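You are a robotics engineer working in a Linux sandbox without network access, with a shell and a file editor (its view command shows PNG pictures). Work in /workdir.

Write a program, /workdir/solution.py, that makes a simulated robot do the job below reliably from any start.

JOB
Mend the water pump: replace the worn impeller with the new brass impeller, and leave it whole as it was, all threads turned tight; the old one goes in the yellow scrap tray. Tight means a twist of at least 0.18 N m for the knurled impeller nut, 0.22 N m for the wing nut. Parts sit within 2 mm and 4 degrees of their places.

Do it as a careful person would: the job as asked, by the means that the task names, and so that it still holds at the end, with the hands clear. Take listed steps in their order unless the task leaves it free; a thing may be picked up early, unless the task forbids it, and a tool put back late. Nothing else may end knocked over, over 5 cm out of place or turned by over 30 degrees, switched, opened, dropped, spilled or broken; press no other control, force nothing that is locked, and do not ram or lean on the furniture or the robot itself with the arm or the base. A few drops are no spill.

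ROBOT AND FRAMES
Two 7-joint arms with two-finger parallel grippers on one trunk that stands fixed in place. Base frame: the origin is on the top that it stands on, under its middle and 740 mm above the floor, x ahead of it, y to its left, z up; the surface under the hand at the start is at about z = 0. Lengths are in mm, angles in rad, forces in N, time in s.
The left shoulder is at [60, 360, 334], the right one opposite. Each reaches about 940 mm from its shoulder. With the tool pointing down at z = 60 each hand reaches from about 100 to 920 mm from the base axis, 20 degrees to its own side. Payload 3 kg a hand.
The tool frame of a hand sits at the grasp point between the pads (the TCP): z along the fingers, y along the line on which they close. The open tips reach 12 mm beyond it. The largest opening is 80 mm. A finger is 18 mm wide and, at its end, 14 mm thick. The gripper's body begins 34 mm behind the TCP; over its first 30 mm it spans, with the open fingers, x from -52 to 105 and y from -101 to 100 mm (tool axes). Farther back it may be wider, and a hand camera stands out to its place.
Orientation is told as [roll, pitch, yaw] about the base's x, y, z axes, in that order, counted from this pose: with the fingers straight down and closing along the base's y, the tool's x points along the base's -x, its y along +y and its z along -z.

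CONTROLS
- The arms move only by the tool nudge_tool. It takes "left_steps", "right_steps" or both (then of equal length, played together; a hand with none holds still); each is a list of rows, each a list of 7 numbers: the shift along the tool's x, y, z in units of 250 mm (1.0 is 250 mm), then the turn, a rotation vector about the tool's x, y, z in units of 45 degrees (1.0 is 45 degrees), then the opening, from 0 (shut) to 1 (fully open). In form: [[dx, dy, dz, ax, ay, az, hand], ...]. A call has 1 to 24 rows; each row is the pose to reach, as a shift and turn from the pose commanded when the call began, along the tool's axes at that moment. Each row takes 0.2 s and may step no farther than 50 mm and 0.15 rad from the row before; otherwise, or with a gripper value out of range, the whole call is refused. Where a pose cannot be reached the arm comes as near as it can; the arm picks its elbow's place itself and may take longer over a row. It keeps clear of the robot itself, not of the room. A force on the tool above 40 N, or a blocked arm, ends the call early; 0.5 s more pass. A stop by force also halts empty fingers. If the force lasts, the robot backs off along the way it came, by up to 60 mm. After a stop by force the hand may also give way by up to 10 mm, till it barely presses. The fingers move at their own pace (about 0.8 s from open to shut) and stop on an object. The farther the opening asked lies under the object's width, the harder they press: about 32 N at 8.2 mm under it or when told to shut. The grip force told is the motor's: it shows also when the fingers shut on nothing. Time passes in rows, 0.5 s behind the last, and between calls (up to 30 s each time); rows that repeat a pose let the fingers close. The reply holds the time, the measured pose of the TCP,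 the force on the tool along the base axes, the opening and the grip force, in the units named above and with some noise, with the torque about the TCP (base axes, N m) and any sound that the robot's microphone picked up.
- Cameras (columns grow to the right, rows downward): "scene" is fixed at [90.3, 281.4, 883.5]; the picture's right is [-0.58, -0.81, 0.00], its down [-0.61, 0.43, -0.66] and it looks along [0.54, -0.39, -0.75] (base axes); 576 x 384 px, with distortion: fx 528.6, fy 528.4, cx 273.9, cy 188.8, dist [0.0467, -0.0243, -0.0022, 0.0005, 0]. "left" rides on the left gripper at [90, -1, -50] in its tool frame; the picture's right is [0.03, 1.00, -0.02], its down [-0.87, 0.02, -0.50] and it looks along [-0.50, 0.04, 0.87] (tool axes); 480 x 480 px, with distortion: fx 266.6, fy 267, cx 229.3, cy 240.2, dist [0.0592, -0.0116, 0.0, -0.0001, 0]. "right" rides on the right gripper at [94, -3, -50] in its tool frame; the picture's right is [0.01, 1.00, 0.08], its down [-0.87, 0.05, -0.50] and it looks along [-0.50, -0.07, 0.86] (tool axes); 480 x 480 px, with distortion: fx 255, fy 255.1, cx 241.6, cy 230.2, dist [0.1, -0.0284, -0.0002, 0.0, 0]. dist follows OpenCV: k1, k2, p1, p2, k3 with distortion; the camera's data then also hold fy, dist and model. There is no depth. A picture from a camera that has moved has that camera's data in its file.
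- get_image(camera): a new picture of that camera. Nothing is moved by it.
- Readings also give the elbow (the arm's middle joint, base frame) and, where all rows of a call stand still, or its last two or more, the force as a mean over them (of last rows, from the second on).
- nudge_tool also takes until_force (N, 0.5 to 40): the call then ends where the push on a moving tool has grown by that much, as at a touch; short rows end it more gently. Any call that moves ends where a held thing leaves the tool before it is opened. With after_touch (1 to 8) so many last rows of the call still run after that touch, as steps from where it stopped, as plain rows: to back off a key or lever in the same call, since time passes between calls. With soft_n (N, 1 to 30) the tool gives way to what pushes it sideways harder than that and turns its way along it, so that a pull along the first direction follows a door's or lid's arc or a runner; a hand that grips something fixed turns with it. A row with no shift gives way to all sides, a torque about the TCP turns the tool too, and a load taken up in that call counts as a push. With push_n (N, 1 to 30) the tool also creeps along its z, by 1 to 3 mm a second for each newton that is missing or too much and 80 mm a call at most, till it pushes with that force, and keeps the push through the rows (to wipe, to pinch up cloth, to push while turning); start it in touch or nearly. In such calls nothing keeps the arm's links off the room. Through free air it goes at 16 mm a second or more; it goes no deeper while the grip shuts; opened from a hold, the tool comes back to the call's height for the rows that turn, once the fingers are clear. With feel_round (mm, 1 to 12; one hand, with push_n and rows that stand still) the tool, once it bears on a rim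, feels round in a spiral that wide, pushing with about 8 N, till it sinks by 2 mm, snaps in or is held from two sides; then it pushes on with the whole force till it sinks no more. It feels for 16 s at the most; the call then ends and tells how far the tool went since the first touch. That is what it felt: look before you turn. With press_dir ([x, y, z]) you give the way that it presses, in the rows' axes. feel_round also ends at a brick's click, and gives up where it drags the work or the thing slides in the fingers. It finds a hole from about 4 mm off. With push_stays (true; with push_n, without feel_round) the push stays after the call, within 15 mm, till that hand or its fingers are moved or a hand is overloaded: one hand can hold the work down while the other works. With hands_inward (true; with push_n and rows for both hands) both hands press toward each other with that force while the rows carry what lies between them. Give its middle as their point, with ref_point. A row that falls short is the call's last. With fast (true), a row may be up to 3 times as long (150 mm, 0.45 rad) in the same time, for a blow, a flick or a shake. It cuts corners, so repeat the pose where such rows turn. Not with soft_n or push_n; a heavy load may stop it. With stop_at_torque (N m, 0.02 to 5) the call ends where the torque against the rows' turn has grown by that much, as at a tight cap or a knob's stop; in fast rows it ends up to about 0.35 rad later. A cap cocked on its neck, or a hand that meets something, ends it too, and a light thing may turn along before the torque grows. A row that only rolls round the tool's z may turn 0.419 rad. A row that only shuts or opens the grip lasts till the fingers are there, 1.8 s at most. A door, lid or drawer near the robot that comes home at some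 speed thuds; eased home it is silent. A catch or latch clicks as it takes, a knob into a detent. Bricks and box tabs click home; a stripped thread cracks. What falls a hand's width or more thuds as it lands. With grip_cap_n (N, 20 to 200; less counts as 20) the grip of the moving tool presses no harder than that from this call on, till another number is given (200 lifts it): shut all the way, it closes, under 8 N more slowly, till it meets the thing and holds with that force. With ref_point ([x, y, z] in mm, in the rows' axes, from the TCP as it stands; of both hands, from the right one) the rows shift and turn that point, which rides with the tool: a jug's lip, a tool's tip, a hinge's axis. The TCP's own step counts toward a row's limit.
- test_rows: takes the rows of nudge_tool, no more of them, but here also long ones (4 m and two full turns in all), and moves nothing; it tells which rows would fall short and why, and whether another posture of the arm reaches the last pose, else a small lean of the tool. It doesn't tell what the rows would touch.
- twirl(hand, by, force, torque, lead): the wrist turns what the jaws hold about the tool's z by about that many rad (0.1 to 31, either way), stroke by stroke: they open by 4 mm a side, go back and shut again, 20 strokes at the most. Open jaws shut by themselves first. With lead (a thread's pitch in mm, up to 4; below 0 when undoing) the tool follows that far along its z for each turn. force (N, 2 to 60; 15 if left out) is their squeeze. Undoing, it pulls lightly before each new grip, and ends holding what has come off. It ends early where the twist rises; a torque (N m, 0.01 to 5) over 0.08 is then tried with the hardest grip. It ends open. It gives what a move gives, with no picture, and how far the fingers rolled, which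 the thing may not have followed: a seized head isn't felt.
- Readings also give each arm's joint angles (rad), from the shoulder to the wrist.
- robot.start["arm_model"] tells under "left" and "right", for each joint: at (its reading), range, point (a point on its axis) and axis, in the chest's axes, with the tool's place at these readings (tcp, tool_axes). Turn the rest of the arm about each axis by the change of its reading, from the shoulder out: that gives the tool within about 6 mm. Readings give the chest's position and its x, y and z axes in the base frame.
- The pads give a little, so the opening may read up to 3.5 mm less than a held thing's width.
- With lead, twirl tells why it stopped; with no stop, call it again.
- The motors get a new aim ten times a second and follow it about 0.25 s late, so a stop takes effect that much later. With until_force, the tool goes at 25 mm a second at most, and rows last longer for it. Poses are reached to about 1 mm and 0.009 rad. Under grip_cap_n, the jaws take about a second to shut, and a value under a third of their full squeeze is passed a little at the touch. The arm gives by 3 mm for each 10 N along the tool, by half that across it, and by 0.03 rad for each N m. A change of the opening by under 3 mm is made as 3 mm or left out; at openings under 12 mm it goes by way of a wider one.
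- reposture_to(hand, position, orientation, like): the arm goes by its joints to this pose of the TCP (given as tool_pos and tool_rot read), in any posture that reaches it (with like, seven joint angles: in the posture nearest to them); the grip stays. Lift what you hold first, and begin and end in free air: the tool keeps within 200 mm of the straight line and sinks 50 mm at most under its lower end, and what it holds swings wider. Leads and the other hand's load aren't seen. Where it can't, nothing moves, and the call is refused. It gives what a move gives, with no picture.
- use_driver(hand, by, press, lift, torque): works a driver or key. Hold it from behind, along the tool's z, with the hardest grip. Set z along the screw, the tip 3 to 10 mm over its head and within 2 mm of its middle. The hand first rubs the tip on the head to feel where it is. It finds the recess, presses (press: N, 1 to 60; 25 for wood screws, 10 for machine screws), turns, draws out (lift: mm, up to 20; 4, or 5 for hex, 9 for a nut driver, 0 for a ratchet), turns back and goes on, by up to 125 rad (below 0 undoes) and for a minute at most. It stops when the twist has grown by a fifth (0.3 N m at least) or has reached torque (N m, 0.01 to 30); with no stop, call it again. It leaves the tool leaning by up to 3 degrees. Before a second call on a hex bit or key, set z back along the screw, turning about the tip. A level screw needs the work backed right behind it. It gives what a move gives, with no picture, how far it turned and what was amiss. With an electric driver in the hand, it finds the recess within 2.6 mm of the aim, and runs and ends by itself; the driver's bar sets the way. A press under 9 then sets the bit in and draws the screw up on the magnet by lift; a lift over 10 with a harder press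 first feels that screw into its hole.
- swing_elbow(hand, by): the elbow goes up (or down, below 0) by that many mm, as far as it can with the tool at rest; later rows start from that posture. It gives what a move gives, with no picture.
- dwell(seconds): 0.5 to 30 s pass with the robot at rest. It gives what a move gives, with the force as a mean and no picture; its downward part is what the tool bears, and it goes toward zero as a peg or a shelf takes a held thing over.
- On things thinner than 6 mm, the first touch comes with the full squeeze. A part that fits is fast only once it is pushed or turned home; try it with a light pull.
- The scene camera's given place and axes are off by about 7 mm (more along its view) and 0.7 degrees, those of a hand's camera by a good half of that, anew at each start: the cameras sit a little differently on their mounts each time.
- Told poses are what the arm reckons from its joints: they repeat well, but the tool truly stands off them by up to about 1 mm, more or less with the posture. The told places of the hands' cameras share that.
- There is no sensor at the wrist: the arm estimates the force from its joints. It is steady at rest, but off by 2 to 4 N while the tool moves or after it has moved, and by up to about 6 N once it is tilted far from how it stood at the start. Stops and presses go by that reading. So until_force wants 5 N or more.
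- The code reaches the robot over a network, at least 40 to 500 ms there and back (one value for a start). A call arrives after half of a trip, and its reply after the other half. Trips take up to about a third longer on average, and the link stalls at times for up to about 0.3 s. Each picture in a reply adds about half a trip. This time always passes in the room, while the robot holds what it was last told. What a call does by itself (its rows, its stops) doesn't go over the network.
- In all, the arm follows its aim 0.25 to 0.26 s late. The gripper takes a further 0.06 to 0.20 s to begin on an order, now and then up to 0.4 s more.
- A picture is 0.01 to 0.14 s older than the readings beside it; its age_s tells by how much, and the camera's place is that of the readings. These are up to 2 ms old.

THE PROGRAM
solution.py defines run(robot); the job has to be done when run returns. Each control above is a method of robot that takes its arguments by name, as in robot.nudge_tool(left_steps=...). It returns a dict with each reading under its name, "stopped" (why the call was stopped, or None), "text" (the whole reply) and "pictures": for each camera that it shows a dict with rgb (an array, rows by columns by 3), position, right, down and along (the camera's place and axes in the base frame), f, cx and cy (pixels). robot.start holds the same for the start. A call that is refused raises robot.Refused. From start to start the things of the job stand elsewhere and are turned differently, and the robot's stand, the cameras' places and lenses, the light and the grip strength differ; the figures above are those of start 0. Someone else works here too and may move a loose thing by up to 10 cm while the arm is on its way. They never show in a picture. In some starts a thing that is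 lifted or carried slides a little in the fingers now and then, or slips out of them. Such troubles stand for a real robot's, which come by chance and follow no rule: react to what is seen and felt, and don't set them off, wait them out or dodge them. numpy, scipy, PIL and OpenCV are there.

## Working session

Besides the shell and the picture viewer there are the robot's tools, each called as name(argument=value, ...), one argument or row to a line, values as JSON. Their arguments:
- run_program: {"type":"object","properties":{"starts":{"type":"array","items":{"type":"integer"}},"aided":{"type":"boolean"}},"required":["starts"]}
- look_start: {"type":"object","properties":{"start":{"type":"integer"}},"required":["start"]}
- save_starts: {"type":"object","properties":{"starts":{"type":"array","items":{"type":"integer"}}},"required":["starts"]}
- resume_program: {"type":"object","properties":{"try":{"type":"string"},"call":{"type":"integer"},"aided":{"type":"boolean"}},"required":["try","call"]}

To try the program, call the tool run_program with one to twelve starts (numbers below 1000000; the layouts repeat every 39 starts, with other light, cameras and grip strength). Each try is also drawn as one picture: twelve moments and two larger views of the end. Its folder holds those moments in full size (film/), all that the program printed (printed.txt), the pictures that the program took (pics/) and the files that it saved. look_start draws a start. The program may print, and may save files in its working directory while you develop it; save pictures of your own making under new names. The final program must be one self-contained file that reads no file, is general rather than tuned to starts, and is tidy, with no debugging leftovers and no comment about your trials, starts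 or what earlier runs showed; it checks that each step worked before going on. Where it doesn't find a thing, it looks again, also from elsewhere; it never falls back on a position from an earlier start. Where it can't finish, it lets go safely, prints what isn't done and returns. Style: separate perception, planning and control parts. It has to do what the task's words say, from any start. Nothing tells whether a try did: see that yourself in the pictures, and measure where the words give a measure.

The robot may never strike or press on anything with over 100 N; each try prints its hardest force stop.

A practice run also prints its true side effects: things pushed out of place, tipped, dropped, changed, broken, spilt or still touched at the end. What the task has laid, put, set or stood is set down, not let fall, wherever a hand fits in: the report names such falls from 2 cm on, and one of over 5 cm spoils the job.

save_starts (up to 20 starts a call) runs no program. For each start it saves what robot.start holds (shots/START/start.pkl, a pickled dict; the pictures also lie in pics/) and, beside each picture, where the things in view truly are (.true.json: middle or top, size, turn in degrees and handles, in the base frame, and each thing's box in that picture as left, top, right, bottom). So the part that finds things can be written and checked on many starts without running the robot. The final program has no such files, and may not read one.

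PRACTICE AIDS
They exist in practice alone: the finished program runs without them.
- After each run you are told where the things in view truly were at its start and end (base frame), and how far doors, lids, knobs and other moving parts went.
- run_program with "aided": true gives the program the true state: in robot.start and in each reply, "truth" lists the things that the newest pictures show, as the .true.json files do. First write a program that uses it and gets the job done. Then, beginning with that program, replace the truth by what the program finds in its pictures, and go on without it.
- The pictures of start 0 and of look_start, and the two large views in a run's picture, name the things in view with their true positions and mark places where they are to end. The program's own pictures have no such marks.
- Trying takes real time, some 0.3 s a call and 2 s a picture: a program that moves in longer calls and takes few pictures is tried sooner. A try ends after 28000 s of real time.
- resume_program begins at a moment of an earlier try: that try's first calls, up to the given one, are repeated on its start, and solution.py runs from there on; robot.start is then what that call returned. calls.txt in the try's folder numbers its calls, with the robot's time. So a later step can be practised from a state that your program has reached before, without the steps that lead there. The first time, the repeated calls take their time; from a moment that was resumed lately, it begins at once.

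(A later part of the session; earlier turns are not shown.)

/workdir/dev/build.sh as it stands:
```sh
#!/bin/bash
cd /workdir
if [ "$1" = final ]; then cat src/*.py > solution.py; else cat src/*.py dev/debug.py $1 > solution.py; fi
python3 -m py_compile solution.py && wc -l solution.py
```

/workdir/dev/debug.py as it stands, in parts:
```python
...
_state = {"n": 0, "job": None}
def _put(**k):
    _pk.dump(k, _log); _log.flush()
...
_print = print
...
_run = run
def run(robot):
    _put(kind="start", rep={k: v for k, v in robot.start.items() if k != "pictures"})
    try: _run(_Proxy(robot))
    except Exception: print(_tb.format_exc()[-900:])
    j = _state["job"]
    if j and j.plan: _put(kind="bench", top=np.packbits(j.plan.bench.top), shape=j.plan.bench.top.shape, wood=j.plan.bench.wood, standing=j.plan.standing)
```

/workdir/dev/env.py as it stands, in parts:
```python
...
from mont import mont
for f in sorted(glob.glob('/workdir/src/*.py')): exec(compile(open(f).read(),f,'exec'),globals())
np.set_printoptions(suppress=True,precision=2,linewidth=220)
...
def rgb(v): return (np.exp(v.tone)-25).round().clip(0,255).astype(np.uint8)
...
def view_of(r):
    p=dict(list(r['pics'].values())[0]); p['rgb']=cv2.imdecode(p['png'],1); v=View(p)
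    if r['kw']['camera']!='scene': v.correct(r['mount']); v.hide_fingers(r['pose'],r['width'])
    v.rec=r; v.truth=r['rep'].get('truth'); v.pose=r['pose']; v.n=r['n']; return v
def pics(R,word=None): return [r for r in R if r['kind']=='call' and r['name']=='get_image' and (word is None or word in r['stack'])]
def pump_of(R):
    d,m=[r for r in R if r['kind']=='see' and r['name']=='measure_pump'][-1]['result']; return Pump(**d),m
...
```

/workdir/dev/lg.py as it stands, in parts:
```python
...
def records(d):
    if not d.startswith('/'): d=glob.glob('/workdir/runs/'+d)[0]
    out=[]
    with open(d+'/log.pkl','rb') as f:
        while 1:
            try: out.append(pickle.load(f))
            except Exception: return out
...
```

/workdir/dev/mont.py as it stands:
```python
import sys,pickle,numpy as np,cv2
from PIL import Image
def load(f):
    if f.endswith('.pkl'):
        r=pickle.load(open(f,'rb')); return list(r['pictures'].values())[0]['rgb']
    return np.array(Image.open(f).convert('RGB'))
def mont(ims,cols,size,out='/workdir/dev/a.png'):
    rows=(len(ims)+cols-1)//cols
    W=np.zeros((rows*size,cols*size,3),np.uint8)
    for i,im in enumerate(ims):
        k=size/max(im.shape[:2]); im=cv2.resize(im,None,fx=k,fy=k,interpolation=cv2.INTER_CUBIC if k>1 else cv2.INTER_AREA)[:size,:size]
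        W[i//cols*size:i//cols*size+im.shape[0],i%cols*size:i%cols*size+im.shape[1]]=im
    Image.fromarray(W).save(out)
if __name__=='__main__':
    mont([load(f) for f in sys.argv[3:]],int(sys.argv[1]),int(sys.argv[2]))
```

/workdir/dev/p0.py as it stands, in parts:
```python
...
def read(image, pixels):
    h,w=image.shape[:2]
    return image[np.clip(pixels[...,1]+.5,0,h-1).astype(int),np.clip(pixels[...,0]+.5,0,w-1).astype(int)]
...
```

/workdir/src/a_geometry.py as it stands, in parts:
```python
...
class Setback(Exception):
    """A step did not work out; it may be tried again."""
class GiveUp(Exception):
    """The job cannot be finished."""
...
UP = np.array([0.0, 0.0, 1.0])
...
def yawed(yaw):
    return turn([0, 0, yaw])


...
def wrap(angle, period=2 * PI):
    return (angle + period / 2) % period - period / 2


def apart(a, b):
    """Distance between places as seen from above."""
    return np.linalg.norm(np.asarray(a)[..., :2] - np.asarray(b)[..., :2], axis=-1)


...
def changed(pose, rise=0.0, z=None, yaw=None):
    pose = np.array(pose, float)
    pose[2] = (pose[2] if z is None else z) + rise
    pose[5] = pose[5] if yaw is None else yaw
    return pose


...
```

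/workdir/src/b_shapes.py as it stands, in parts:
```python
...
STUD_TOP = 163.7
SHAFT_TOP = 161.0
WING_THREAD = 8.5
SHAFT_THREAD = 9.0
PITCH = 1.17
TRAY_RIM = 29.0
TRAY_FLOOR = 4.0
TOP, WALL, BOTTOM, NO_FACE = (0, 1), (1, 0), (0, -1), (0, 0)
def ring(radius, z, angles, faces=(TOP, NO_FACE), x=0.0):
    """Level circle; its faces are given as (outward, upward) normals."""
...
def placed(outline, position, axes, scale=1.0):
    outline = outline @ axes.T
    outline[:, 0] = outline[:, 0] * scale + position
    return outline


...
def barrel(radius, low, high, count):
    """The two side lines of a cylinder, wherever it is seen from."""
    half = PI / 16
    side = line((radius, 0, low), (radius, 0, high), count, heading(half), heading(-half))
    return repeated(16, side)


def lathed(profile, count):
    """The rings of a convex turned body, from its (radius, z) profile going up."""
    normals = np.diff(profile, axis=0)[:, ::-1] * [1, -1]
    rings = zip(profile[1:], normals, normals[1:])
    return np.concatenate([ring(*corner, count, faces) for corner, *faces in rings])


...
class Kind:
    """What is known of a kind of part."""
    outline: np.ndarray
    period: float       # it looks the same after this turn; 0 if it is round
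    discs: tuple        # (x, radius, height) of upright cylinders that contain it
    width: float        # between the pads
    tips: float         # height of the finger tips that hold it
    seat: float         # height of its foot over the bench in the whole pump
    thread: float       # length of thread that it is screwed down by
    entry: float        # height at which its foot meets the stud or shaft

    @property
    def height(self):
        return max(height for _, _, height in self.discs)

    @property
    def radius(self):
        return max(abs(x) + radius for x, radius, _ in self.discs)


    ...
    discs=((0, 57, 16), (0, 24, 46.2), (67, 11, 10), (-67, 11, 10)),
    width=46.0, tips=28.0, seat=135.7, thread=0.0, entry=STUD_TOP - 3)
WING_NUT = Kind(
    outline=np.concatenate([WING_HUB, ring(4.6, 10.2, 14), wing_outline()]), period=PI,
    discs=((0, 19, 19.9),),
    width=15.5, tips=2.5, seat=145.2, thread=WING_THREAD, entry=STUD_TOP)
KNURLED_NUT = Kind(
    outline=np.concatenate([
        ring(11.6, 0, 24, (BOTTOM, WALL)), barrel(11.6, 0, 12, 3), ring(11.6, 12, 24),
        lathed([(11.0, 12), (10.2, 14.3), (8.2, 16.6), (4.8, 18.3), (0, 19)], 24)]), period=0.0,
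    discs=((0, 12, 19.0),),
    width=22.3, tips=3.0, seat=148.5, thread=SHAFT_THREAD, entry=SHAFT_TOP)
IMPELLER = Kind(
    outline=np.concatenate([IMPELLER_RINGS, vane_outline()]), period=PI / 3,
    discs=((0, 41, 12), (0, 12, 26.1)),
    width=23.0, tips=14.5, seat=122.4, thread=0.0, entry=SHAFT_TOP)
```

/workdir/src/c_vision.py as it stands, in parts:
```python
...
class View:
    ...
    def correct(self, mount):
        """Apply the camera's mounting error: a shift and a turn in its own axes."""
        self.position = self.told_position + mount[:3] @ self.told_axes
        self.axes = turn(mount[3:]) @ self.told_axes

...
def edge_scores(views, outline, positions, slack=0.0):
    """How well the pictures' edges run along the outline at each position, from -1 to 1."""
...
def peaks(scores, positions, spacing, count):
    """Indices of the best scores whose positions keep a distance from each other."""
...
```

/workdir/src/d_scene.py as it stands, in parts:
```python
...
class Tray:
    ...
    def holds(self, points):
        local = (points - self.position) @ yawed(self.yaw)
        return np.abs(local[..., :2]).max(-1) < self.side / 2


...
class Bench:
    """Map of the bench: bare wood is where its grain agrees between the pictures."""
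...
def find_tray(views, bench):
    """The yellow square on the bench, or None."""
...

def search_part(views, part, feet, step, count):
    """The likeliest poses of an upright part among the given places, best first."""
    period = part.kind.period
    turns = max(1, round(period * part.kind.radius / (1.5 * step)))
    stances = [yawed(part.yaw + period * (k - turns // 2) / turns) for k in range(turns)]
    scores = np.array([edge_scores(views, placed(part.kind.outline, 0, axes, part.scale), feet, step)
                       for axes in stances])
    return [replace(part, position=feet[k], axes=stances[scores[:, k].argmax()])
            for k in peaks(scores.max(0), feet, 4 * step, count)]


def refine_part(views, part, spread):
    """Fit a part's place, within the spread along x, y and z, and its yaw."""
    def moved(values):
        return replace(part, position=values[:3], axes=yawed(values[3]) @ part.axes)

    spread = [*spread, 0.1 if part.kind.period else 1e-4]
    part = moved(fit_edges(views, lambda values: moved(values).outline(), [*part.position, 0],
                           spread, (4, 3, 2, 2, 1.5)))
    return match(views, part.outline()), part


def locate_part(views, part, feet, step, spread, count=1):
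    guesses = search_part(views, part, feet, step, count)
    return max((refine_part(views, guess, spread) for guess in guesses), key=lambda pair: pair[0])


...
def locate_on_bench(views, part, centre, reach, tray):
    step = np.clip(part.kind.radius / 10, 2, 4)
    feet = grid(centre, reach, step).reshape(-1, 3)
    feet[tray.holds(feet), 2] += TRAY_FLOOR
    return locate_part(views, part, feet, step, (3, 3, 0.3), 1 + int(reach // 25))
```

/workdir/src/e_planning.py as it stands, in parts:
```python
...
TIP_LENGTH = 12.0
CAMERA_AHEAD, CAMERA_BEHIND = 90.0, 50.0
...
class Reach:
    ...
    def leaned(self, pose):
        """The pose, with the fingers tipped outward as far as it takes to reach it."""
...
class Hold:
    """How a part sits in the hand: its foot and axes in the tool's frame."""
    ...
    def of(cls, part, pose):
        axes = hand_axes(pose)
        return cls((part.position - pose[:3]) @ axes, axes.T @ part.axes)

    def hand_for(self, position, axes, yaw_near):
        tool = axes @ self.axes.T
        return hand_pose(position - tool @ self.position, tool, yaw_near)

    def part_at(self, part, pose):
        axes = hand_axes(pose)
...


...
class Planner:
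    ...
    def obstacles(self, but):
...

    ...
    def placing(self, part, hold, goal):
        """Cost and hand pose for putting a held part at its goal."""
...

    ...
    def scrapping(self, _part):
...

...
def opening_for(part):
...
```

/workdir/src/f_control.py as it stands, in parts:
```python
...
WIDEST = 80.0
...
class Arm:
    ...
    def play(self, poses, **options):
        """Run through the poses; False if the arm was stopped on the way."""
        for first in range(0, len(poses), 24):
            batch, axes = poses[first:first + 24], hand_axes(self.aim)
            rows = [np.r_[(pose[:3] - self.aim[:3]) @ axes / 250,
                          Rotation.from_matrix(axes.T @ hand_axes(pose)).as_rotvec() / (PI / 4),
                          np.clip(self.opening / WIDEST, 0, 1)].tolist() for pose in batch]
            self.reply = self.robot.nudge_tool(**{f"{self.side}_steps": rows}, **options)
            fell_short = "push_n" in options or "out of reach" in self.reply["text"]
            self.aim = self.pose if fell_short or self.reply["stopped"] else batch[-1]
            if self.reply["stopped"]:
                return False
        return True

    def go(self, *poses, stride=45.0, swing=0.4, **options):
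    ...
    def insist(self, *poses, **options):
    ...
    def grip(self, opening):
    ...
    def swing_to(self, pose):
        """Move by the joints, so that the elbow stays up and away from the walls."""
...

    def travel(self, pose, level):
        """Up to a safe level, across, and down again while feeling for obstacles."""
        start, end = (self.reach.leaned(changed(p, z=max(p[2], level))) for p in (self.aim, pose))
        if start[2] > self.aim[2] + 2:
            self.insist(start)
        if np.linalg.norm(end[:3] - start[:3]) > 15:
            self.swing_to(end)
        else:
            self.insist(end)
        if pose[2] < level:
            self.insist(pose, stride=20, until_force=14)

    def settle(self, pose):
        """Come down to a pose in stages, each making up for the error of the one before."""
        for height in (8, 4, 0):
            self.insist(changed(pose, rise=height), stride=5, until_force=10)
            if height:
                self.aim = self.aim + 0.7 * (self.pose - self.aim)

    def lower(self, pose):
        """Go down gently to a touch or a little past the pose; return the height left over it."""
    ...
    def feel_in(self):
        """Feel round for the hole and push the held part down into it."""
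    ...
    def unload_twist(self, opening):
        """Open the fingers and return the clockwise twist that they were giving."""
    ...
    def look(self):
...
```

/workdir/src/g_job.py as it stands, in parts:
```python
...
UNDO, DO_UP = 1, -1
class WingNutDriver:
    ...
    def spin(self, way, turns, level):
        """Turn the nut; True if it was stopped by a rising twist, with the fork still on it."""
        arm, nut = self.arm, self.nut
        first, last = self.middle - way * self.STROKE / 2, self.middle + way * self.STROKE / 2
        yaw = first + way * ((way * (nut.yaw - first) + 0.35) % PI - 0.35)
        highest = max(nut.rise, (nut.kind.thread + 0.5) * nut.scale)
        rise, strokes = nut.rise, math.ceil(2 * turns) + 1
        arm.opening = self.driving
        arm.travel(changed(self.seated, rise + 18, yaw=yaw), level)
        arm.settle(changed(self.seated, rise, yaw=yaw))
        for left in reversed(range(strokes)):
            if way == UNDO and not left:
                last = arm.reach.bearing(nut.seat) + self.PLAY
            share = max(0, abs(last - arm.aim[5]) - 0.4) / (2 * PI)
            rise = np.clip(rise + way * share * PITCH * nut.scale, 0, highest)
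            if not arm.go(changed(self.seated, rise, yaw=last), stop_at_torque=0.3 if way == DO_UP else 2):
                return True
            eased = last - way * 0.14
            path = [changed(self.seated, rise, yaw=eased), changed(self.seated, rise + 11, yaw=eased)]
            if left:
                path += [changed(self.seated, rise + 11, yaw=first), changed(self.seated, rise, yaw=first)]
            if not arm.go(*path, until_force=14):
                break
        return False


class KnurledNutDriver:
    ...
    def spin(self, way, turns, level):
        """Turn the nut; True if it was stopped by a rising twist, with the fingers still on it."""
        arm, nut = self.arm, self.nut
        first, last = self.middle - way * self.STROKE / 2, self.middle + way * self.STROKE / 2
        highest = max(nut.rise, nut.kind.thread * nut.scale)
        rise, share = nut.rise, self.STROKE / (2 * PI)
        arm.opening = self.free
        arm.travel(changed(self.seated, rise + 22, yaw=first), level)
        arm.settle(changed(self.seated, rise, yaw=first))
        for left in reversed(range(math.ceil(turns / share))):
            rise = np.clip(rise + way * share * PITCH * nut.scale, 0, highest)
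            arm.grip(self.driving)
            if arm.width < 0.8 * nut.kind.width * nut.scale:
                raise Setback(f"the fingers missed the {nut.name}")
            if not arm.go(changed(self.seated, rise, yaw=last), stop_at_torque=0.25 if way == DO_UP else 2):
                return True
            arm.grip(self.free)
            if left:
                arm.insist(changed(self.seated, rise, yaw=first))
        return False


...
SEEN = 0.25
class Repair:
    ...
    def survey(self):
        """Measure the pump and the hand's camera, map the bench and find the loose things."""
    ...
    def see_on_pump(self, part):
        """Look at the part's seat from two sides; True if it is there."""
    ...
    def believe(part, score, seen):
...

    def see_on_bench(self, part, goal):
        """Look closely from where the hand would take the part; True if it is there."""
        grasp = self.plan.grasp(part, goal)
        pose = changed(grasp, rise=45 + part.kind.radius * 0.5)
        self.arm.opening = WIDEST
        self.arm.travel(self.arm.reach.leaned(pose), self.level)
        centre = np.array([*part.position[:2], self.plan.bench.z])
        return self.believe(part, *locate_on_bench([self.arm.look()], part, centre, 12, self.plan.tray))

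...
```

View /workdir/dev/a.png

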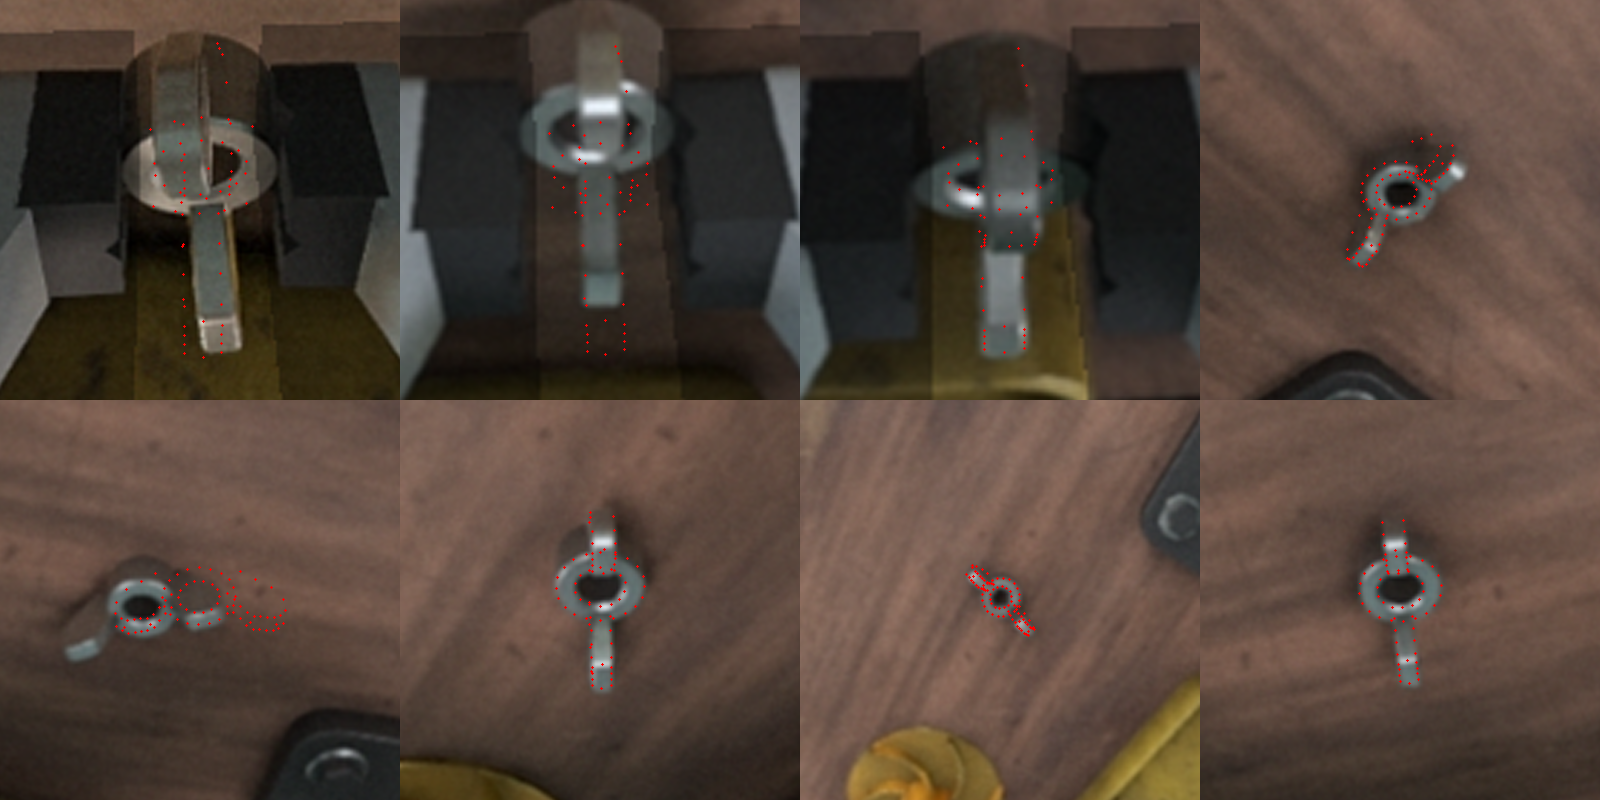

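```bash
cd /workdir; cat > dev/ed.py <<'E'
def sub(f,a,b,c=1):
    f='/workdir/src/'+f+'.py'; s=open(f).read(); assert a in s,(f,a); open(f,'w').write(s.replace(a,b,c))
def between(f,a,b,new):
    f='/workdir/src/'+f+'.py'; s=open(f).read(); i=s.index(a); j=s.index(b,i+1) if b else len(s); open(f,'w').write(s[:i]+new+s[j:])
E
cd dev; python3 - <<'E'
from ed import *
sub('b_shapes','WING_THREAD = 8.5\nSHAFT_THREAD = 9.0\nPITCH = 1.17\n','')
sub('b_shapes','''    thread: float       # length of thread that it is screwed down by
    entry: float        # height at which its foot meets the stud or shaft
''','''    entry: float        # height at which its foot meets the stud or shaft
    thread: float = 0   # length of thread that it is screwed down by
    pitch: float = 0
''')
sub('b_shapes','seat=135.7, thread=0.0, entry','seat=135.7, entry')
sub('b_shapes','thread=WING_THREAD, entry=STUD_TOP','entry=STUD_TOP, thread=8.5, pitch=1.17')
sub('b_shapes','seat=122.4, thread=0.0, entry','seat=122.4, entry')
between('b_shapes','KNURLED_NUT = Kind','IMPELLER = Kind','''KNURLED_NUT = Kind(
    outline=np.concatenate([
        ring(11.6, 1.2, 24, (BOTTOM, WALL)), barrel(11.6, 1.2, 13.2, 3), ring(11.6, 13.2, 24),
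        lathed([(11.0, 13.2), (10.2, 15.5), (8.2, 17.8), (4.8, 19.5), (0, 20.2)], 24)]), period=0.0,
    discs=((0, 12, 20.2),),
    width=22.3, tips=3.5, seat=149.3, entry=SHAFT_TOP, thread=8.3, pitch=1.0)
''')
between('d_scene','def search_part','def refine_part','''def search_part(views, part, feet, step, count):
    """The likeliest poses of a part, turned any way about the upright, among the given places."""
    period = part.kind.period
    turns = max(1, round(period * part.kind.radius / (1.2 * step)))
    stances = [yawed(period * (k - turns // 2) / turns) @ part.axes for k in range(turns)]
    scores = np.array([edge_scores(views, placed(part.kind.outline, 0, axes, part.scale), feet, step)
                       for axes in stances])
    return [replace(part, position=feet[k], axes=stances[scores[:, k].argmax()])
            for k in peaks(scores.max(0), feet, 1.2 * step, count)]


''')
sub('d_scene','return locate_part(views, part, feet, step, (3, 3, 0.3), 1 + int(reach // 25))\n','''return locate_part(views, part, feet, step, (3, 3, 0.3), 5 + int(reach // 10))


def locate_in_hand(view, part):
    feet = part.position - np.arange(-3, 14, 0.6)[:, None] * UP
    return locate_part([view], part, feet, 0.6, (1, 0.5, 2), 3)
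''')
sub('f_control','share * PITCH * nut.scale','share * nut.kind.pitch * nut.scale',2)
sub('f_control','stop_at_torque=0.25 if','stop_at_torque=0.5 if')
sub('f_control','''            if self.reply["stopped"]:
                return False
        return True
''','''            if self.stopped():
                return False
        return True

    def stopped(self):
        if "left the tool" in str(self.reply["stopped"]):
            raise Setback("the part slipped out of the fingers")
        return bool(self.reply["stopped"])
''')
sub('f_control','''        if self.reply["stopped"]:
            raise Setback("the arm was stopped on its way")
''','''        if self.stopped():
            raise Setback("the arm was stopped on its way")
''')
between('f_control','    def travel(','    def settle','''    def travel(self, pose, level, free_down_to=np.inf):
        """Up to a safe level, across, and down again while feeling for obstacles."""
        start, end = (self.reach.leaned(changed(p, z=max(p[2], level))) for p in (self.aim, pose))
        if start[2] > self.aim[2] + 2 or self.opening > self.width + 3:
            self.insist(start)
        if np.linalg.norm(end[:3] - start[:3]) > 25:
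            self.swing_to(end)
        else:
            self.insist(end)
        if free_down_to < level - 30:
            self.insist(self.reach.leaned(changed(pose, z=max(pose[2], free_down_to))), stride=20)
        if pose[2] < self.aim[2]:
            self.insist(pose, stride=20, until_force=14)

''')
between('g_job','    def see_on_bench','def run(robot)','''    def reach_to(self, pose, hang=TIP_LENGTH):
        """Bring the hand to a pose, passing over everything unless it is nearly there."""
        arm = self.arm
        nearby = apart(arm.aim, pose) < 20 and abs(arm.aim[5] - pose[5]) < 0.15
        level = arm.aim[2] if nearby else self.level + max(0, hang - 25)
        near_pump = apart(pose, self.plan.pump.position) < 170
        arm.travel(arm.reach.leaned(pose), level, np.inf if near_pump else self.plan.bench.z + 75 + hang)

    def see_on_bench(self, part, goal):
        """Look closely from where the hand would take the part; True if it is there."""
        arm = self.arm
        beside = np.linalg.norm(arm.aim[:3] - part.position) < 80
        pose = arm.aim if beside else self.plan.grasp(part, goal)
        arm.opening = WIDEST
        self.reach_to(changed(pose, z=part.position[2] + part.kind.height + part.kind.radius / 2 + 42))
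        centre = np.array([*part.position[:2], self.plan.bench.z])
        return self.believe(part, *locate_on_bench([arm.look()], part, centre, 14, self.plan.tray))

    def find(self, part, goal_for):
        for attempt in range(4):
            if self.see_on_pump(part) if part.on_pump else self.see_on_bench(part, goal_for(part)):
                return
            centre = np.array([*part.position[:2], self.plan.bench.z])
            views = [self.look(centre, self.level + CAMERA_BEHIND, roll + 0.4 * attempt, 0.3) for roll in (-2, 0.5)]
            self.believe(part, *locate_on_bench(views, part, centre, 140, self.plan.tray))
        raise GiveUp(f"the {part.name} was not found")

    def driver(self, nut):
        return (WingNutDriver if nut.kind is WING_NUT else KnurledNutDriver)(self.arm, nut)

    def unscrew(self, nut):
        driver = self.driver(nut)
        turns = max(0.0, nut.kind.thread - nut.rise / nut.scale) / nut.kind.pitch + 1
        driver.spin(UNDO, turns, self.level)
        self.arm.grip(driver.free)

    def screw_down(self, nut):
        """Turn a nut down its thread; return the twist that it took at the end."""
        arm, driver, twist = self.arm, self.driver(nut), 0.0
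        if driver.spin(DO_UP, max(nut.rise, 0) / (nut.kind.pitch * nut.scale) + 0.7, self.level):
            for more in (0.15, 0.33, 0.1, 0.2):
                arm.grip(driver.driving)
                arm.go(changed(arm.aim, yaw=arm.aim[5] - more), swing=0.05)
                twist = max(twist, arm.unload_twist(driver.free))
                if twist >= driver.AIMED:
                    break
        return twist

    def take(self, part, goal_for):
        """Free a part from its thread if need be, grip it and lift it."""
        arm = self.arm
        if part.on_pump and part.kind.thread:
            self.unscrew(part)
            self.find(part, goal_for)
        grasp = self.plan.grasp(part, goal_for(part))
        arm.opening = opening_for(part)
        self.reach_to(changed(grasp, rise=(part.kind.height - part.kind.tips) * part.scale + 8))
        arm.settle(grasp)
        arm.grip(0)
        if abs(arm.width - part.kind.width * part.scale) > 3.5:
            raise Setback(f"the fingers missed the {part.name}")
        hold = Hold.of(part, arm.pose)
        hold.position[1] = 0
        if not arm.go(changed(grasp, rise=8), stride=1.6, until_force=14):
            arm.go(grasp)
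            raise Setback(f"the {part.name} does not come away")
        self.held, self.hold = part, hold
        if part.on_pump:
            arm.insist(changed(grasp, rise=20 if part.kind.thread else 48), stride=5, until_force=14)

    def check_hold(self):
        """See how the part sits in the fingers now; return how far it has slid."""
        pose = self.arm.pose
        expected = self.hold.part_at(self.held, pose)
        score, seen = locate_in_hand(self.arm.look(), expected)
        if score < SEEN:
            return 0.0
        self.hold = Hold.of(seen, pose)
        return np.linalg.norm(seen.position - expected.position)

    def carry(self, part, goal, clear):
        """Bring the held part to a height over its goal; return the hand's pose at the goal."""
        cost, pose = self.plan.placing(part, self.hold, goal)
        if cost >= 1000:
            raise Setback(f"the hand cannot put the {part.name} there")
        self.reach_to(changed(pose, rise=clear + 14), self.hold.position[2])
        self.check_hold()
        there = self.hold.part_at(part, pose)
        yaw = min(goal.yaws, key=lambda yaw: abs(wrap(yaw - there.yaw)))
        pose = self.hold.hand_for(goal.position, yawed(yaw), pose[5])
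        self.arm.settle(changed(pose, rise=clear))
        return pose

    def height_over(self, goal):
        self.check_hold()
        return self.hold.part_at(self.held, self.arm.pose).position[2] - goal.position[2]

    def release(self):
        part = self.held
        there = self.hold.part_at(part, self.arm.pose)
        part.position, part.axes = there.position, yawed(there.yaw)
        self.arm.grip(opening_for(part) - 4)
        self.held = self.hold = None
        self.arm.go(changed(self.arm.aim, rise=25), stride=7)

    def set_down(self, part, goal):
        pose = self.carry(part, goal, 5)
        if self.arm.lower(pose) > 4 and self.height_over(goal) > 4:
            raise Setback(f"something lies under the {part.name}")
        self.release()

    def put_on(self, part, goal):
        arm, kind = self.arm, part.kind
        depth = (kind.entry - kind.seat - kind.thread) * part.scale
        slack = min(0.45 * depth, 3.5)
        pose = self.carry(part, goal, depth + 3)
        if arm.lower(pose) > slack:
            arm.feel_in()
            if self.height_over(goal) > slack:
                raise Setback(f"the {part.name} does not go on")
        self.release()

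    def transfer(self, part, goal_for, put, arrived):
        """Take a part and put it at its goal, till it is seen to have arrived."""
        upset = False
        for _ in range(14):
            try:
                if upset:
                    self.recover()
                    upset = False
                if not self.held:
                    self.find(part, goal_for)
                    if arrived(part):
                        return
                    self.take(part, goal_for)
                put(part, goal_for(part))
            except Setback as setback:
                print(f"{part.name}: {setback}; trying again")
                upset = True
        raise GiveUp(f"the {part.name} could not be put in its place")

    def recover(self):
        arm, part = self.arm, self.held
        if part:
            arm.grip(0)
            if arm.width < 0.6 * part.kind.width * part.scale:
                there = self.hold.part_at(part, arm.pose)
                over_seat = apart(there.position, part.seat) < 10
                part.position = part.seat if over_seat else np.array([*there.position[:2], self.plan.bench.z])
                part.axes = yawed(there.yaw)
                self.held = self.hold = None
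        if not self.held:
            arm.grip(max(arm.opening, arm.width + 12))
        arm.go(arm.reach.leaned(changed(arm.aim, z=max(arm.aim[2], self.level))), stride=15)

    def park(self, part):
        self.transfer(part, self.plan.parking, self.set_down, lambda part: not part.on_pump)

    def scrap(self, part):
        def put_in_tray(part, _goal):
            plan.tray = find_tray([self.look(plan.tray.position, self.level + 70, 0, 0.3)], plan.bench) or plan.tray
            self.set_down(part, plan.scrapping(part))

        plan = self.plan
        self.transfer(part, plan.scrapping, put_in_tray, lambda part: plan.tray.holds(part.position))

    def fit(self, part):
        def arrived(part):
            return part.on_pump and part.rise < (part.kind.thread + 2) * part.scale

        twist = 0.0
        for _ in range(7):
            self.transfer(part, self.plan.seating, self.put_on, arrived)
            if not part.kind.thread:
                return
            if part.rise < 1.2 and twist >= self.driver(part).NEEDED:
                print(f"{part.name}: tight at {twist:.2f} N m")
                return
            twist = self.screw_down(part)
        raise GiveUp(f"the {part.name} does not come tight")

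    def run(self):
        self.survey()
        for part in (*self.wing_nuts, self.cover, self.nut):
            self.park(part)
        self.scrap(self.worn)
        for part in (self.new, self.nut, self.cover, *self.wing_nuts):
            self.fit(part)
        self.look(self.plan.tray.position, 420, 0)


''')
sub('f_control','''            if left:
                arm.insist(changed(self.seated, rise, yaw=first))
        return False
''','''            if left:
                arm.insist(changed(self.seated, rise, yaw=first))
        return True
''')
E
cat >> debug.py <<'E'
def print(*a):
    _put(kind="print", n=_state["n"], text=" ".join(map(str, a)))
    if "trying again" not in str(a) and "tight at" not in str(a): _print(_state["n"], *a)
E
cd ..; dev/build.sh
```

```text
1394 solution.py
Traceback (most recent call last):
  File "<stdin>", line 38, in <module>
  File "/workdir/dev/ed.py", line 2, in sub
    f='/workdir/src/'+f+'.py'; s=open(f).read(); assert a in s,(f,a); open(f,'w').write(s.replace(a,b,c))
                                                        ^^^^^^
AssertionError: ('/workdir/src/f_control.py', 'share * PITCH * nut.scale')
```

run_program(
  starts=[0,8,2,12,17,9],
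  aided=true,
)

```text
start 0: the program ran to its end; ended at 55 s after 29 calls; force stops 0; side effects: none; picture: runs/019_start0/film.png
truly, at the start (base frame, mm): new brass impeller middle [545.0, 60.0, 13.0], turned 98.0 degrees; pump inlet cover middle [705.0, -5.0, 158.0], turned -170.0 degrees; knurled impeller nut middle [705.0, -5.0, 158.0], turned -170.0 degrees; wing nut middle [770.0, 6.0, 154.0], turned -170.0 degrees; wing nut middle [639.0, -17.0, 154.0], turned -170.0 degrees; pan top [431.0, -86.0, 4.0], turned -154.0 degrees; leaflet middle [700.0, -284.0, 142.0], turned -169.0 degrees; yellow scrap tray middle [431.0, -86.0, 15.0], turned -154.0 degrees
truly, at the end (base frame, mm): new brass impeller middle [545.0, 60.0, 13.0], turned 98.0 degrees; pump inlet cover middle [705.0, -5.0, 158.0], turned -170.0 degrees; knurled impeller nut middle [705.0, -5.0, 158.0], turned -170.0 degrees; wing nut middle [770.0, 6.0, 154.0], turned -170.0 degrees; wing nut middle [639.0, -17.0, 154.0], turned -170.0 degrees; worn impeller middle [705.0, -5.0, 135.0], turned -170.0 degrees; pan top [431.0, -86.0, 4.0], turned -154.0 degrees; leaflet middle [700.0, -284.0, 142.0], turned -169.0 degrees; yellow scrap tray middle [431.0, -86.0, 15.0], turned -154.0 degrees
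29 Traceback (most recent call last):
  File "solution.py", line 1388, in run
    try: _run(_Proxy(robot))
         ~~~~^^^^^^^^^^^^^^^
  File "solution.py", line 1333, in run
    Repair(robot).run()
    ~~~~~~~~~~~~~~~~~^^
  File "solution.py", line 1324, in run
    self.transfer(part, plan.parking, self.set_down)
    ~~~~~~~~~~~~~^^^^^^^^^^^^^^^^^^^^^^^^^^^^^^^^^^^
  File "solution.py", line 1296, in transfer
    self.take(part, goal_for)
    ~~~~~~~~~^^^^^^^^^^^^^^^^
  File "solution.py", line 1233, in take
    self.unscrew(part)
    ~~~~~~~~~~~~^^^^^^
  File "solution.py", line 1205, in unscrew
    turns = max(1.0, (nut.kind.thread + 1.2 - nut.rise / nut.scale) / PITCH)
                                                                      ^^^^^
NameError: name 'PITCH' is not defined

start 8: the program ran to its end; ended at 56 s after 29 calls; force stops 0; side effects: none; picture: runs/019_start8/film.png
truly, at the start (base frame, mm): new brass impeller middle [471.0, 48.0, 11.0], turned -100.0 degrees; pump inlet cover middle [739.0, -4.0, 169.0], turned -170.0 degrees; knurled impeller nut middle [739.0, -4.0, 170.0], turned -100.0 degrees; wing nut middle [811.0, 9.0, 166.0], turned 138.0 degrees; wing nut middle [667.0, -17.0, 167.0], turned 91.0 degrees; pan top [552.0, -94.0, 0.0], turned -176.0 degrees; yellow scrap tray middle [552.0, -94.0, 12.0], turned -176.0 degrees
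truly, at the end (base frame, mm): new brass impeller middle [471.0, 48.0, 11.0], turned -100.0 degrees; pump inlet cover middle [739.0, -4.0, 169.0], turned -170.0 degrees; knurled impeller nut middle [739.0, -4.0, 170.0], turned -100.0 degrees; wing nut middle [667.0, -17.0, 167.0], turned 91.0 degrees; worn impeller middle [739.0, -4.0, 144.0], turned -170.0 degrees; pan top [552.0, -94.0, 0.0], turned -176.0 degrees; yellow scrap tray middle [552.0, -94.0, 12.0], turned -176.0 degrees; leaflet middle [793.0, -279.0, 137.0], turned -171.0 degrees
29 Traceback (most recent call last):
  File "solution.py", line 1388, in run
    try: _run(_Proxy(robot))
         ~~~~^^^^^^^^^^^^^^^
  File "solution.py", line 1333, in run
    Repair(robot).run()
    ~~~~~~~~~~~~~~~~~^^
  File "solution.py", line 1324, in run
    self.transfer(part, plan.parking, self.set_down)
    ~~~~~~~~~~~~~^^^^^^^^^^^^^^^^^^^^^^^^^^^^^^^^^^^
  File "solution.py", line 1296, in transfer
    self.take(part, goal_for)
    ~~~~~~~~~^^^^^^^^^^^^^^^^
  File "solution.py", line 1233, in take
    self.unscrew(part)
    ~~~~~~~~~~~~^^^^^^
  File "solution.py", line 1205, in unscrew
    turns = max(1.0, (nut.kind.thread + 1.2 - nut.rise / nut.scale) / PITCH)
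                                                                      ^^^^^
NameError: name 'PITCH' is not defined

start 2: the program ran to its end; ended at 46 s after 28 calls; force stops 0; side effects: none; picture: runs/019_start2/film.png
truly, at the start (base frame, mm): new brass impeller middle [663.0, 116.0, 3.0], turned 20.0 degrees; pump inlet cover middle [722.0, -37.0, 147.0], turned -172.0 degrees; knurled impeller nut middle [722.0, -37.0, 148.0], turned -99.0 degrees; wing nut middle [787.0, -28.0, 145.0], turned -142.0 degrees; wing nut middle [656.0, -46.0, 145.0], turned 37.0 degrees; pan top [437.0, -224.0, -6.0], turned -147.0 degrees; leaflet middle [856.0, -308.0, 116.0], turned -175.0 degrees
truly, at the end (base frame, mm): new brass impeller middle [663.0, 116.0, 3.0], turned 20.0 degrees; pump inlet cover middle [722.0, -37.0, 147.0], turned -172.0 degrees; knurled impeller nut middle [722.0, -37.0, 148.0], turned -99.0 degrees; wing nut middle [787.0, -28.0, 145.0], turned -142.0 degrees; wing nut middle [656.0, -46.0, 145.0], turned 37.0 degrees; worn impeller middle [722.0, -37.0, 125.0], turned -172.0 degrees; pan top [437.0, -224.0, -6.0], turned -147.0 degrees; leaflet middle [856.0, -308.0, 116.0], turned -175.0 degrees; yellow scrap tray middle [437.0, -224.0, 6.0], turned -147.0 degrees
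28 Traceback (most recent call last):
  File "solution.py", line 1388, in run
    try: _run(_Proxy(robot))
         ~~~~^^^^^^^^^^^^^^^
  File "solution.py", line 1333, in run
    Repair(robot).run()
    ~~~~~~~~~~~~~~~~~^^
  File "solution.py", line 1324, in run
    self.transfer(part, plan.parking, self.set_down)
    ~~~~~~~~~~~~~^^^^^^^^^^^^^^^^^^^^^^^^^^^^^^^^^^^
  File "solution.py", line 1296, in transfer
    self.take(part, goal_for)
    ~~~~~~~~~^^^^^^^^^^^^^^^^
  File "solution.py", line 1233, in take
    self.unscrew(part)
    ~~~~~~~~~~~~^^^^^^
  File "solution.py", line 1205, in unscrew
    turns = max(1.0, (nut.kind.thread + 1.2 - nut.rise / nut.scale) / PITCH)
                                                                      ^^^^^
NameError: name 'PITCH' is not defined

start 12: the program ran to its end; ended at 53 s after 32 calls; force stops 0; side effects: none; picture: runs/019_start12/film.png
truly, at the start (base frame, mm): new brass impeller middle [420.0, -165.0, 7.0], turned 85.0 degrees; pump inlet cover middle [615.0, -292.0, 158.0], turned 172.0 degrees; knurled impeller nut middle [615.0, -292.0, 157.0], turned 172.0 degrees; wing nut middle [683.0, -302.0, 155.0], turned 25.0 degrees; wing nut middle [546.0, -283.0, 154.0], turned 172.0 degrees; pan top [320.0, -337.0, -2.0], turned -178.0 degrees; leaflet middle [569.0, -562.0, 132.0], turned 175.0 degrees; yellow scrap tray middle [320.0, -337.0, 9.0], turned -178.0 degrees
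truly, at the end (base frame, mm): new brass impeller middle [420.0, -165.0, 7.0], turned 85.0 degrees; pump inlet cover middle [615.0, -292.0, 158.0], turned 172.0 degrees; knurled impeller nut middle [615.0, -292.0, 157.0], turned 172.0 degrees; wing nut middle [683.0, -302.0, 155.0], turned 25.0 degrees; wing nut middle [546.0, -283.0, 154.0], turned 172.0 degrees; pan top [320.0, -337.0, -2.0], turned -178.0 degrees; leaflet middle [569.0, -562.0, 132.0], turned 175.0 degrees; yellow scrap tray middle [320.0, -337.0, 9.0], turned -178.0 degrees
32 Traceback (most recent call last):
  File "solution.py", line 1388, in run
    try: _run(_Proxy(robot))
         ~~~~^^^^^^^^^^^^^^^
  File "solution.py", line 1333, in run
    Repair(robot).run()
    ~~~~~~~~~~~~~~~~~^^
  File "solution.py", line 1324, in run
    self.transfer(part, plan.parking, self.set_down)
    ~~~~~~~~~~~~~^^^^^^^^^^^^^^^^^^^^^^^^^^^^^^^^^^^
  File "solution.py", line 1296, in transfer
    self.take(part, goal_for)
    ~~~~~~~~~^^^^^^^^^^^^^^^^
  File "solution.py", line 1233, in take
    self.unscrew(part)
    ~~~~~~~~~~~~^^^^^^
  File "solution.py", line 1205, in unscrew
    turns = max(1.0, (nut.kind.thread + 1.2 - nut.rise / nut.scale) / PITCH)
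                                                                      ^^^^^
NameError: name 'PITCH' is not defined

start 17: the program ran to its end; ended at 36 s after 24 calls; force stops 0; side effects: none; picture: runs/019_start17/film.png
truly, at the start (base frame, mm): new brass impeller middle [520.0, 326.0, 10.0], turned -15.0 degrees; pump inlet cover middle [763.0, 354.0, 160.0], turned -145.0 degrees; knurled impeller nut middle [763.0, 354.0, 160.0], turned -145.0 degrees; wing nut middle [820.0, 394.0, 157.0], turned -150.0 degrees; wing nut middle [707.0, 315.0, 157.0], turned 119.0 degrees; pan top [594.0, 124.0, 1.0], turned -137.0 degrees
truly, at the end (base frame, mm): new brass impeller middle [520.0, 326.0, 10.0], turned -15.0 degrees; pump inlet cover middle [763.0, 354.0, 160.0], turned -145.0 degrees; knurled impeller nut middle [763.0, 354.0, 160.0], turned -145.0 degrees; wing nut middle [820.0, 394.0, 157.0], turned -150.0 degrees; wing nut middle [707.0, 315.0, 157.0], turned 119.0 degrees; pan top [594.0, 124.0, 1.0], turned -137.0 degrees; leaflet middle [1012.0, 178.0, 123.0], turned -146.0 degrees; yellow scrap tray middle [594.0, 124.0, 13.0], turned -137.0 degrees
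24 Traceback (most recent call last):
  File "solution.py", line 1388, in run
    try: _run(_Proxy(robot))
         ~~~~^^^^^^^^^^^^^^^
  File "solution.py", line 1333, in run
    Repair(robot).run()
    ~~~~~~~~~~~~~~~~~^^
  File "solution.py", line 1321, in run
    self.survey()
    ~~~~~~~~~~~^^
  File "solution.py", line 1165, in survey
    bench.add_top(tray.holds(bench.places) | (apart(bench.places, self.new.position) < 50))
                  ^^^^^^^^^^
AttributeError: 'NoneType' object has no attribute 'holds'

start 9: the program ran to its end; ended at 55 s after 31 calls; force stops 0; side effects: none; picture: runs/019_start9/film.png
truly, at the start (base frame, mm): new brass impeller middle [453.0, -13.0, 4.0], turned -28.0 degrees; pump inlet cover middle [706.0, -111.0, 163.0], turned -177.0 degrees; knurled impeller nut middle [706.0, -111.0, 163.0], turned 5.0 degrees; wing nut middle [779.0, -107.0, 159.0], turned -177.0 degrees; wing nut middle [633.0, -115.0, 160.0], turned 132.0 degrees; pan top [383.0, -200.0, -6.0], turned -176.0 degrees; leaflet middle [779.0, -361.0, 117.0], turned -174.0 degrees; yellow scrap tray middle [383.0, -200.0, 6.0], turned -176.0 degrees
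truly, at the end (base frame, mm): new brass impeller middle [453.0, -13.0, 4.0], turned -28.0 degrees; pump inlet cover middle [706.0, -111.0, 163.0], turned -177.0 degrees; knurled impeller nut middle [706.0, -111.0, 163.0], turned 5.0 degrees; wing nut middle [779.0, -107.0, 159.0], turned -177.0 degrees; wing nut middle [633.0, -115.0, 160.0], turned 132.0 degrees; pan top [383.0, -200.0, -6.0], turned -176.0 degrees; leaflet middle [779.0, -361.0, 117.0], turned -174.0 degrees; yellow scrap tray middle [383.0, -200.0, 6.0], turned -176.0 degrees
31 Traceback (most recent call last):
  File "solution.py", line 1388, in run
    try: _run(_Proxy(robot))
         ~~~~^^^^^^^^^^^^^^^
  File "solution.py", line 1333, in run
    Repair(robot).run()
    ~~~~~~~~~~~~~~~~~^^
  File "solution.py", line 1324, in run
    self.transfer(part, plan.parking, self.set_down)
    ~~~~~~~~~~~~~^^^^^^^^^^^^^^^^^^^^^^^^^^^^^^^^^^^
  File "solution.py", line 1296, in transfer
    self.take(part, goal_for)
    ~~~~~~~~~^^^^^^^^^^^^^^^^
  File "solution.py", line 1233, in take
    self.unscrew(part)
    ~~~~~~~~~~~~^^^^^^
  File "solution.py", line 1205, in unscrew
    turns = max(1.0, (nut.kind.thread + 1.2 - nut.rise / nut.scale) / PITCH)
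                                                                      ^^^^^
NameError: name 'PITCH' is not defined
```

```bash
cd /workdir; for d in runs/019_*; do echo $d; python3 dev/lg.py $(basename $d) print | cut -c1-170; done
```

```text
runs/019_start0
29 PRINT Traceback (most recent call last):
  File "solution.py", line 1388, in run
    try: _run(_Proxy(robot))
         ~~~~^^^^^^^^^^^^^^^
  File "solution.py", line 1333, in run
    Repair(robot).run()
    ~~~~~~~~~~~~~~~~~^^
  File "solution.py", line 1324, in run
    self.transfer(part, plan.parking, self.set_down)
    ~~~~~~~~~~~~~^^^^^^^^^^^^^^^^^^^^^^^^^^^^^^^^^^^
  File "solution.py", line 1296, in transfer
    self.take(part, goal_for)
    ~~~~~~~~~^^^^^^^^^^^^^^^^
  File "solution.py", line 1233, in take
    self.unscrew(part)
    ~~~~~~~~~~~~^^^^^^
  File "solution.py", line 1205, in unscrew
    turns = max(1.0, (nut.kind.thread + 1.2 - nut.rise / nut.scale) / PITCH)
                                                                      ^^^^^
NameError: name 'PITCH' is not defined

runs/019_start12
32 PRINT Traceback (most recent call last):
  File "solution.py", line 1388, in run
    try: _run(_Proxy(robot))
         ~~~~^^^^^^^^^^^^^^^
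  File "solution.py", line 1333, in run
    Repair(robot).run()
    ~~~~~~~~~~~~~~~~~^^
  File "solution.py", line 1324, in run
    self.transfer(part, plan.parking, self.set_down)
    ~~~~~~~~~~~~~^^^^^^^^^^^^^^^^^^^^^^^^^^^^^^^^^^^
  File "solution.py", line 1296, in transfer
    self.take(part, goal_for)
    ~~~~~~~~~^^^^^^^^^^^^^^^^
  File "solution.py", line 1233, in take
    self.unscrew(part)
    ~~~~~~~~~~~~^^^^^^
  File "solution.py", line 1205, in unscrew
    turns = max(1.0, (nut.kind.thread + 1.2 - nut.rise / nut.scale) / PITCH)
                                                                      ^^^^^
NameError: name 'PITCH' is not defined

runs/019_start17
24 PRINT Traceback (most recent call last):
  File "solution.py", line 1388, in run
    try: _run(_Proxy(robot))
         ~~~~^^^^^^^^^^^^^^^
  File "solution.py", line 1333, in run
    Repair(robot).run()
    ~~~~~~~~~~~~~~~~~^^
  File "solution.py", line 1321, in run
    self.survey()
    ~~~~~~~~~~~^^
  File "solution.py", line 1165, in survey
    bench.add_top(tray.holds(bench.places) | (apart(bench.places, self.new.position) < 50))
                  ^^^^^^^^^^
AttributeError: 'NoneType' object has no attribute 'holds'

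runs/019_start2
28 PRINT Traceback (most recent call last):
  File "solution.py", line 1388, in run
    try: _run(_Proxy(robot))
         ~~~~^^^^^^^^^^^^^^^
  File "solution.py", line 1333, in run
    Repair(robot).run()
    ~~~~~~~~~~~~~~~~~^^
  File "solution.py", line 1324, in run
    self.transfer(part, plan.parking, self.set_down)
    ~~~~~~~~~~~~~^^^^^^^^^^^^^^^^^^^^^^^^^^^^^^^^^^^
  File "solution.py", line 1296, in transfer
    self.take(part, goal_for)
    ~~~~~~~~~^^^^^^^^^^^^^^^^
  File "solution.py", line 1233, in take
    self.unscrew(part)
    ~~~~~~~~~~~~^^^^^^
  File "solution.py", line 1205, in unscrew
    turns = max(1.0, (nut.kind.thread + 1.2 - nut.rise / nut.scale) / PITCH)
                                                                      ^^^^^
NameError: name 'PITCH' is not defined

runs/019_start8
29 PRINT Traceback (most recent call last):
  File "solution.py", line 1388, in run
    try: _run(_Proxy(robot))
         ~~~~^^^^^^^^^^^^^^^
  File "solution.py", line 1333, in run
    Repair(robot).run()
    ~~~~~~~~~~~~~~~~~^^
  File "solution.py", line 1324, in run
    self.transfer(part, plan.parking, self.set_down)
    ~~~~~~~~~~~~~^^^^^^^^^^^^^^^^^^^^^^^^^^^^^^^^^^^
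  File "solution.py", line 1296, in transfer
    self.take(part, goal_for)
    ~~~~~~~~~^^^^^^^^^^^^^^^^
  File "solution.py", line 1233, in take
    self.unscrew(part)
    ~~~~~~~~~~~~^^^^^^
  File "solution.py", line 1205, in unscrew
    turns = max(1.0, (nut.kind.thread + 1.2 - nut.rise / nut.scale) / PITCH)
                                                                      ^^^^^
NameError: name 'PITCH' is not defined

runs/019_start9
31 PRINT Traceback (most recent call last):
  File "solution.py", line 1388, in run
    try: _run(_Proxy(robot))
         ~~~~^^^^^^^^^^^^^^^
  File "solution.py", line 1333, in run
    Repair(robot).run()
    ~~~~~~~~~~~~~~~~~^^
  File "solution.py", line 1324, in run
    self.transfer(part, plan.parking, self.set_down)
    ~~~~~~~~~~~~~^^^^^^^^^^^^^^^^^^^^^^^^^^^^^^^^^^^
  File "solution.py", line 1296, in transfer
    self.take(part, goal_for)
    ~~~~~~~~~^^^^^^^^^^^^^^^^
  File "solution.py", line 1233, in take
    self.unscrew(part)
    ~~~~~~~~~~~~^^^^^^
  File "solution.py", line 1205, in unscrew
    turns = max(1.0, (nut.kind.thread + 1.2 - nut.rise / nut.scale) / PITCH)
                                                                      ^^^^^
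NameError: name 'PITCH' is not defined
```

```bash
cd /workdir; grep -n PITCH src/*.py; grep -rl "def reach_to" /tmp/bash_jobs.* 2>/dev/null | head; python3 - <<'E'
s=open('dev/debug.py').read()
s=s.replace('except Exception: print(_tb.format_exc()[-900:])','except Exception as e: print("CRASH", repr(e)[:200], [f"{f.name}:{f.lineno}" for f in _tb.extract_tb(e.__traceback__)[-4:]])')
open('dev/debug.py','w').write(s)
E
python3 -c "import pyflakes" ; cat > dev/t1.py <<'E'
from env import *
R=records('019_start17'); pump,m=pump_of(R)
V=[view_of(r) for r in pics(R,'survey')][-10:]
for v in V: v.correct(m)
b=Bench(V,pump); print(b.wood)
mont([rgb(v) for v in V[:6]]+[np.dstack([b.top*255]*3).astype(np.uint8)],4,400)
E
cd dev; python3 t1.py
```

```text
src/g_job.py:35:            rise = np.clip(rise + way * share * PITCH * nut.scale, 0, highest)
src/g_job.py:68:            rise = np.clip(rise + way * share * PITCH * nut.scale, 0, highest)
src/g_job.py:190:        turns = max(1.0, (nut.kind.thread + 1.2 - nut.rise / nut.scale) / PITCH)
src/g_job.py:203:            if driver.spin(DO_UP, max(nut.rise, 0) / (PITCH * nut.scale) + 1.5, self.level):
[4.89 4.83 4.6 ]Traceback (most recent call last):
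  File "<string>", line 1, in <module>
    import pyflakes
ModuleNotFoundError: No module named 'pyflakes'
```

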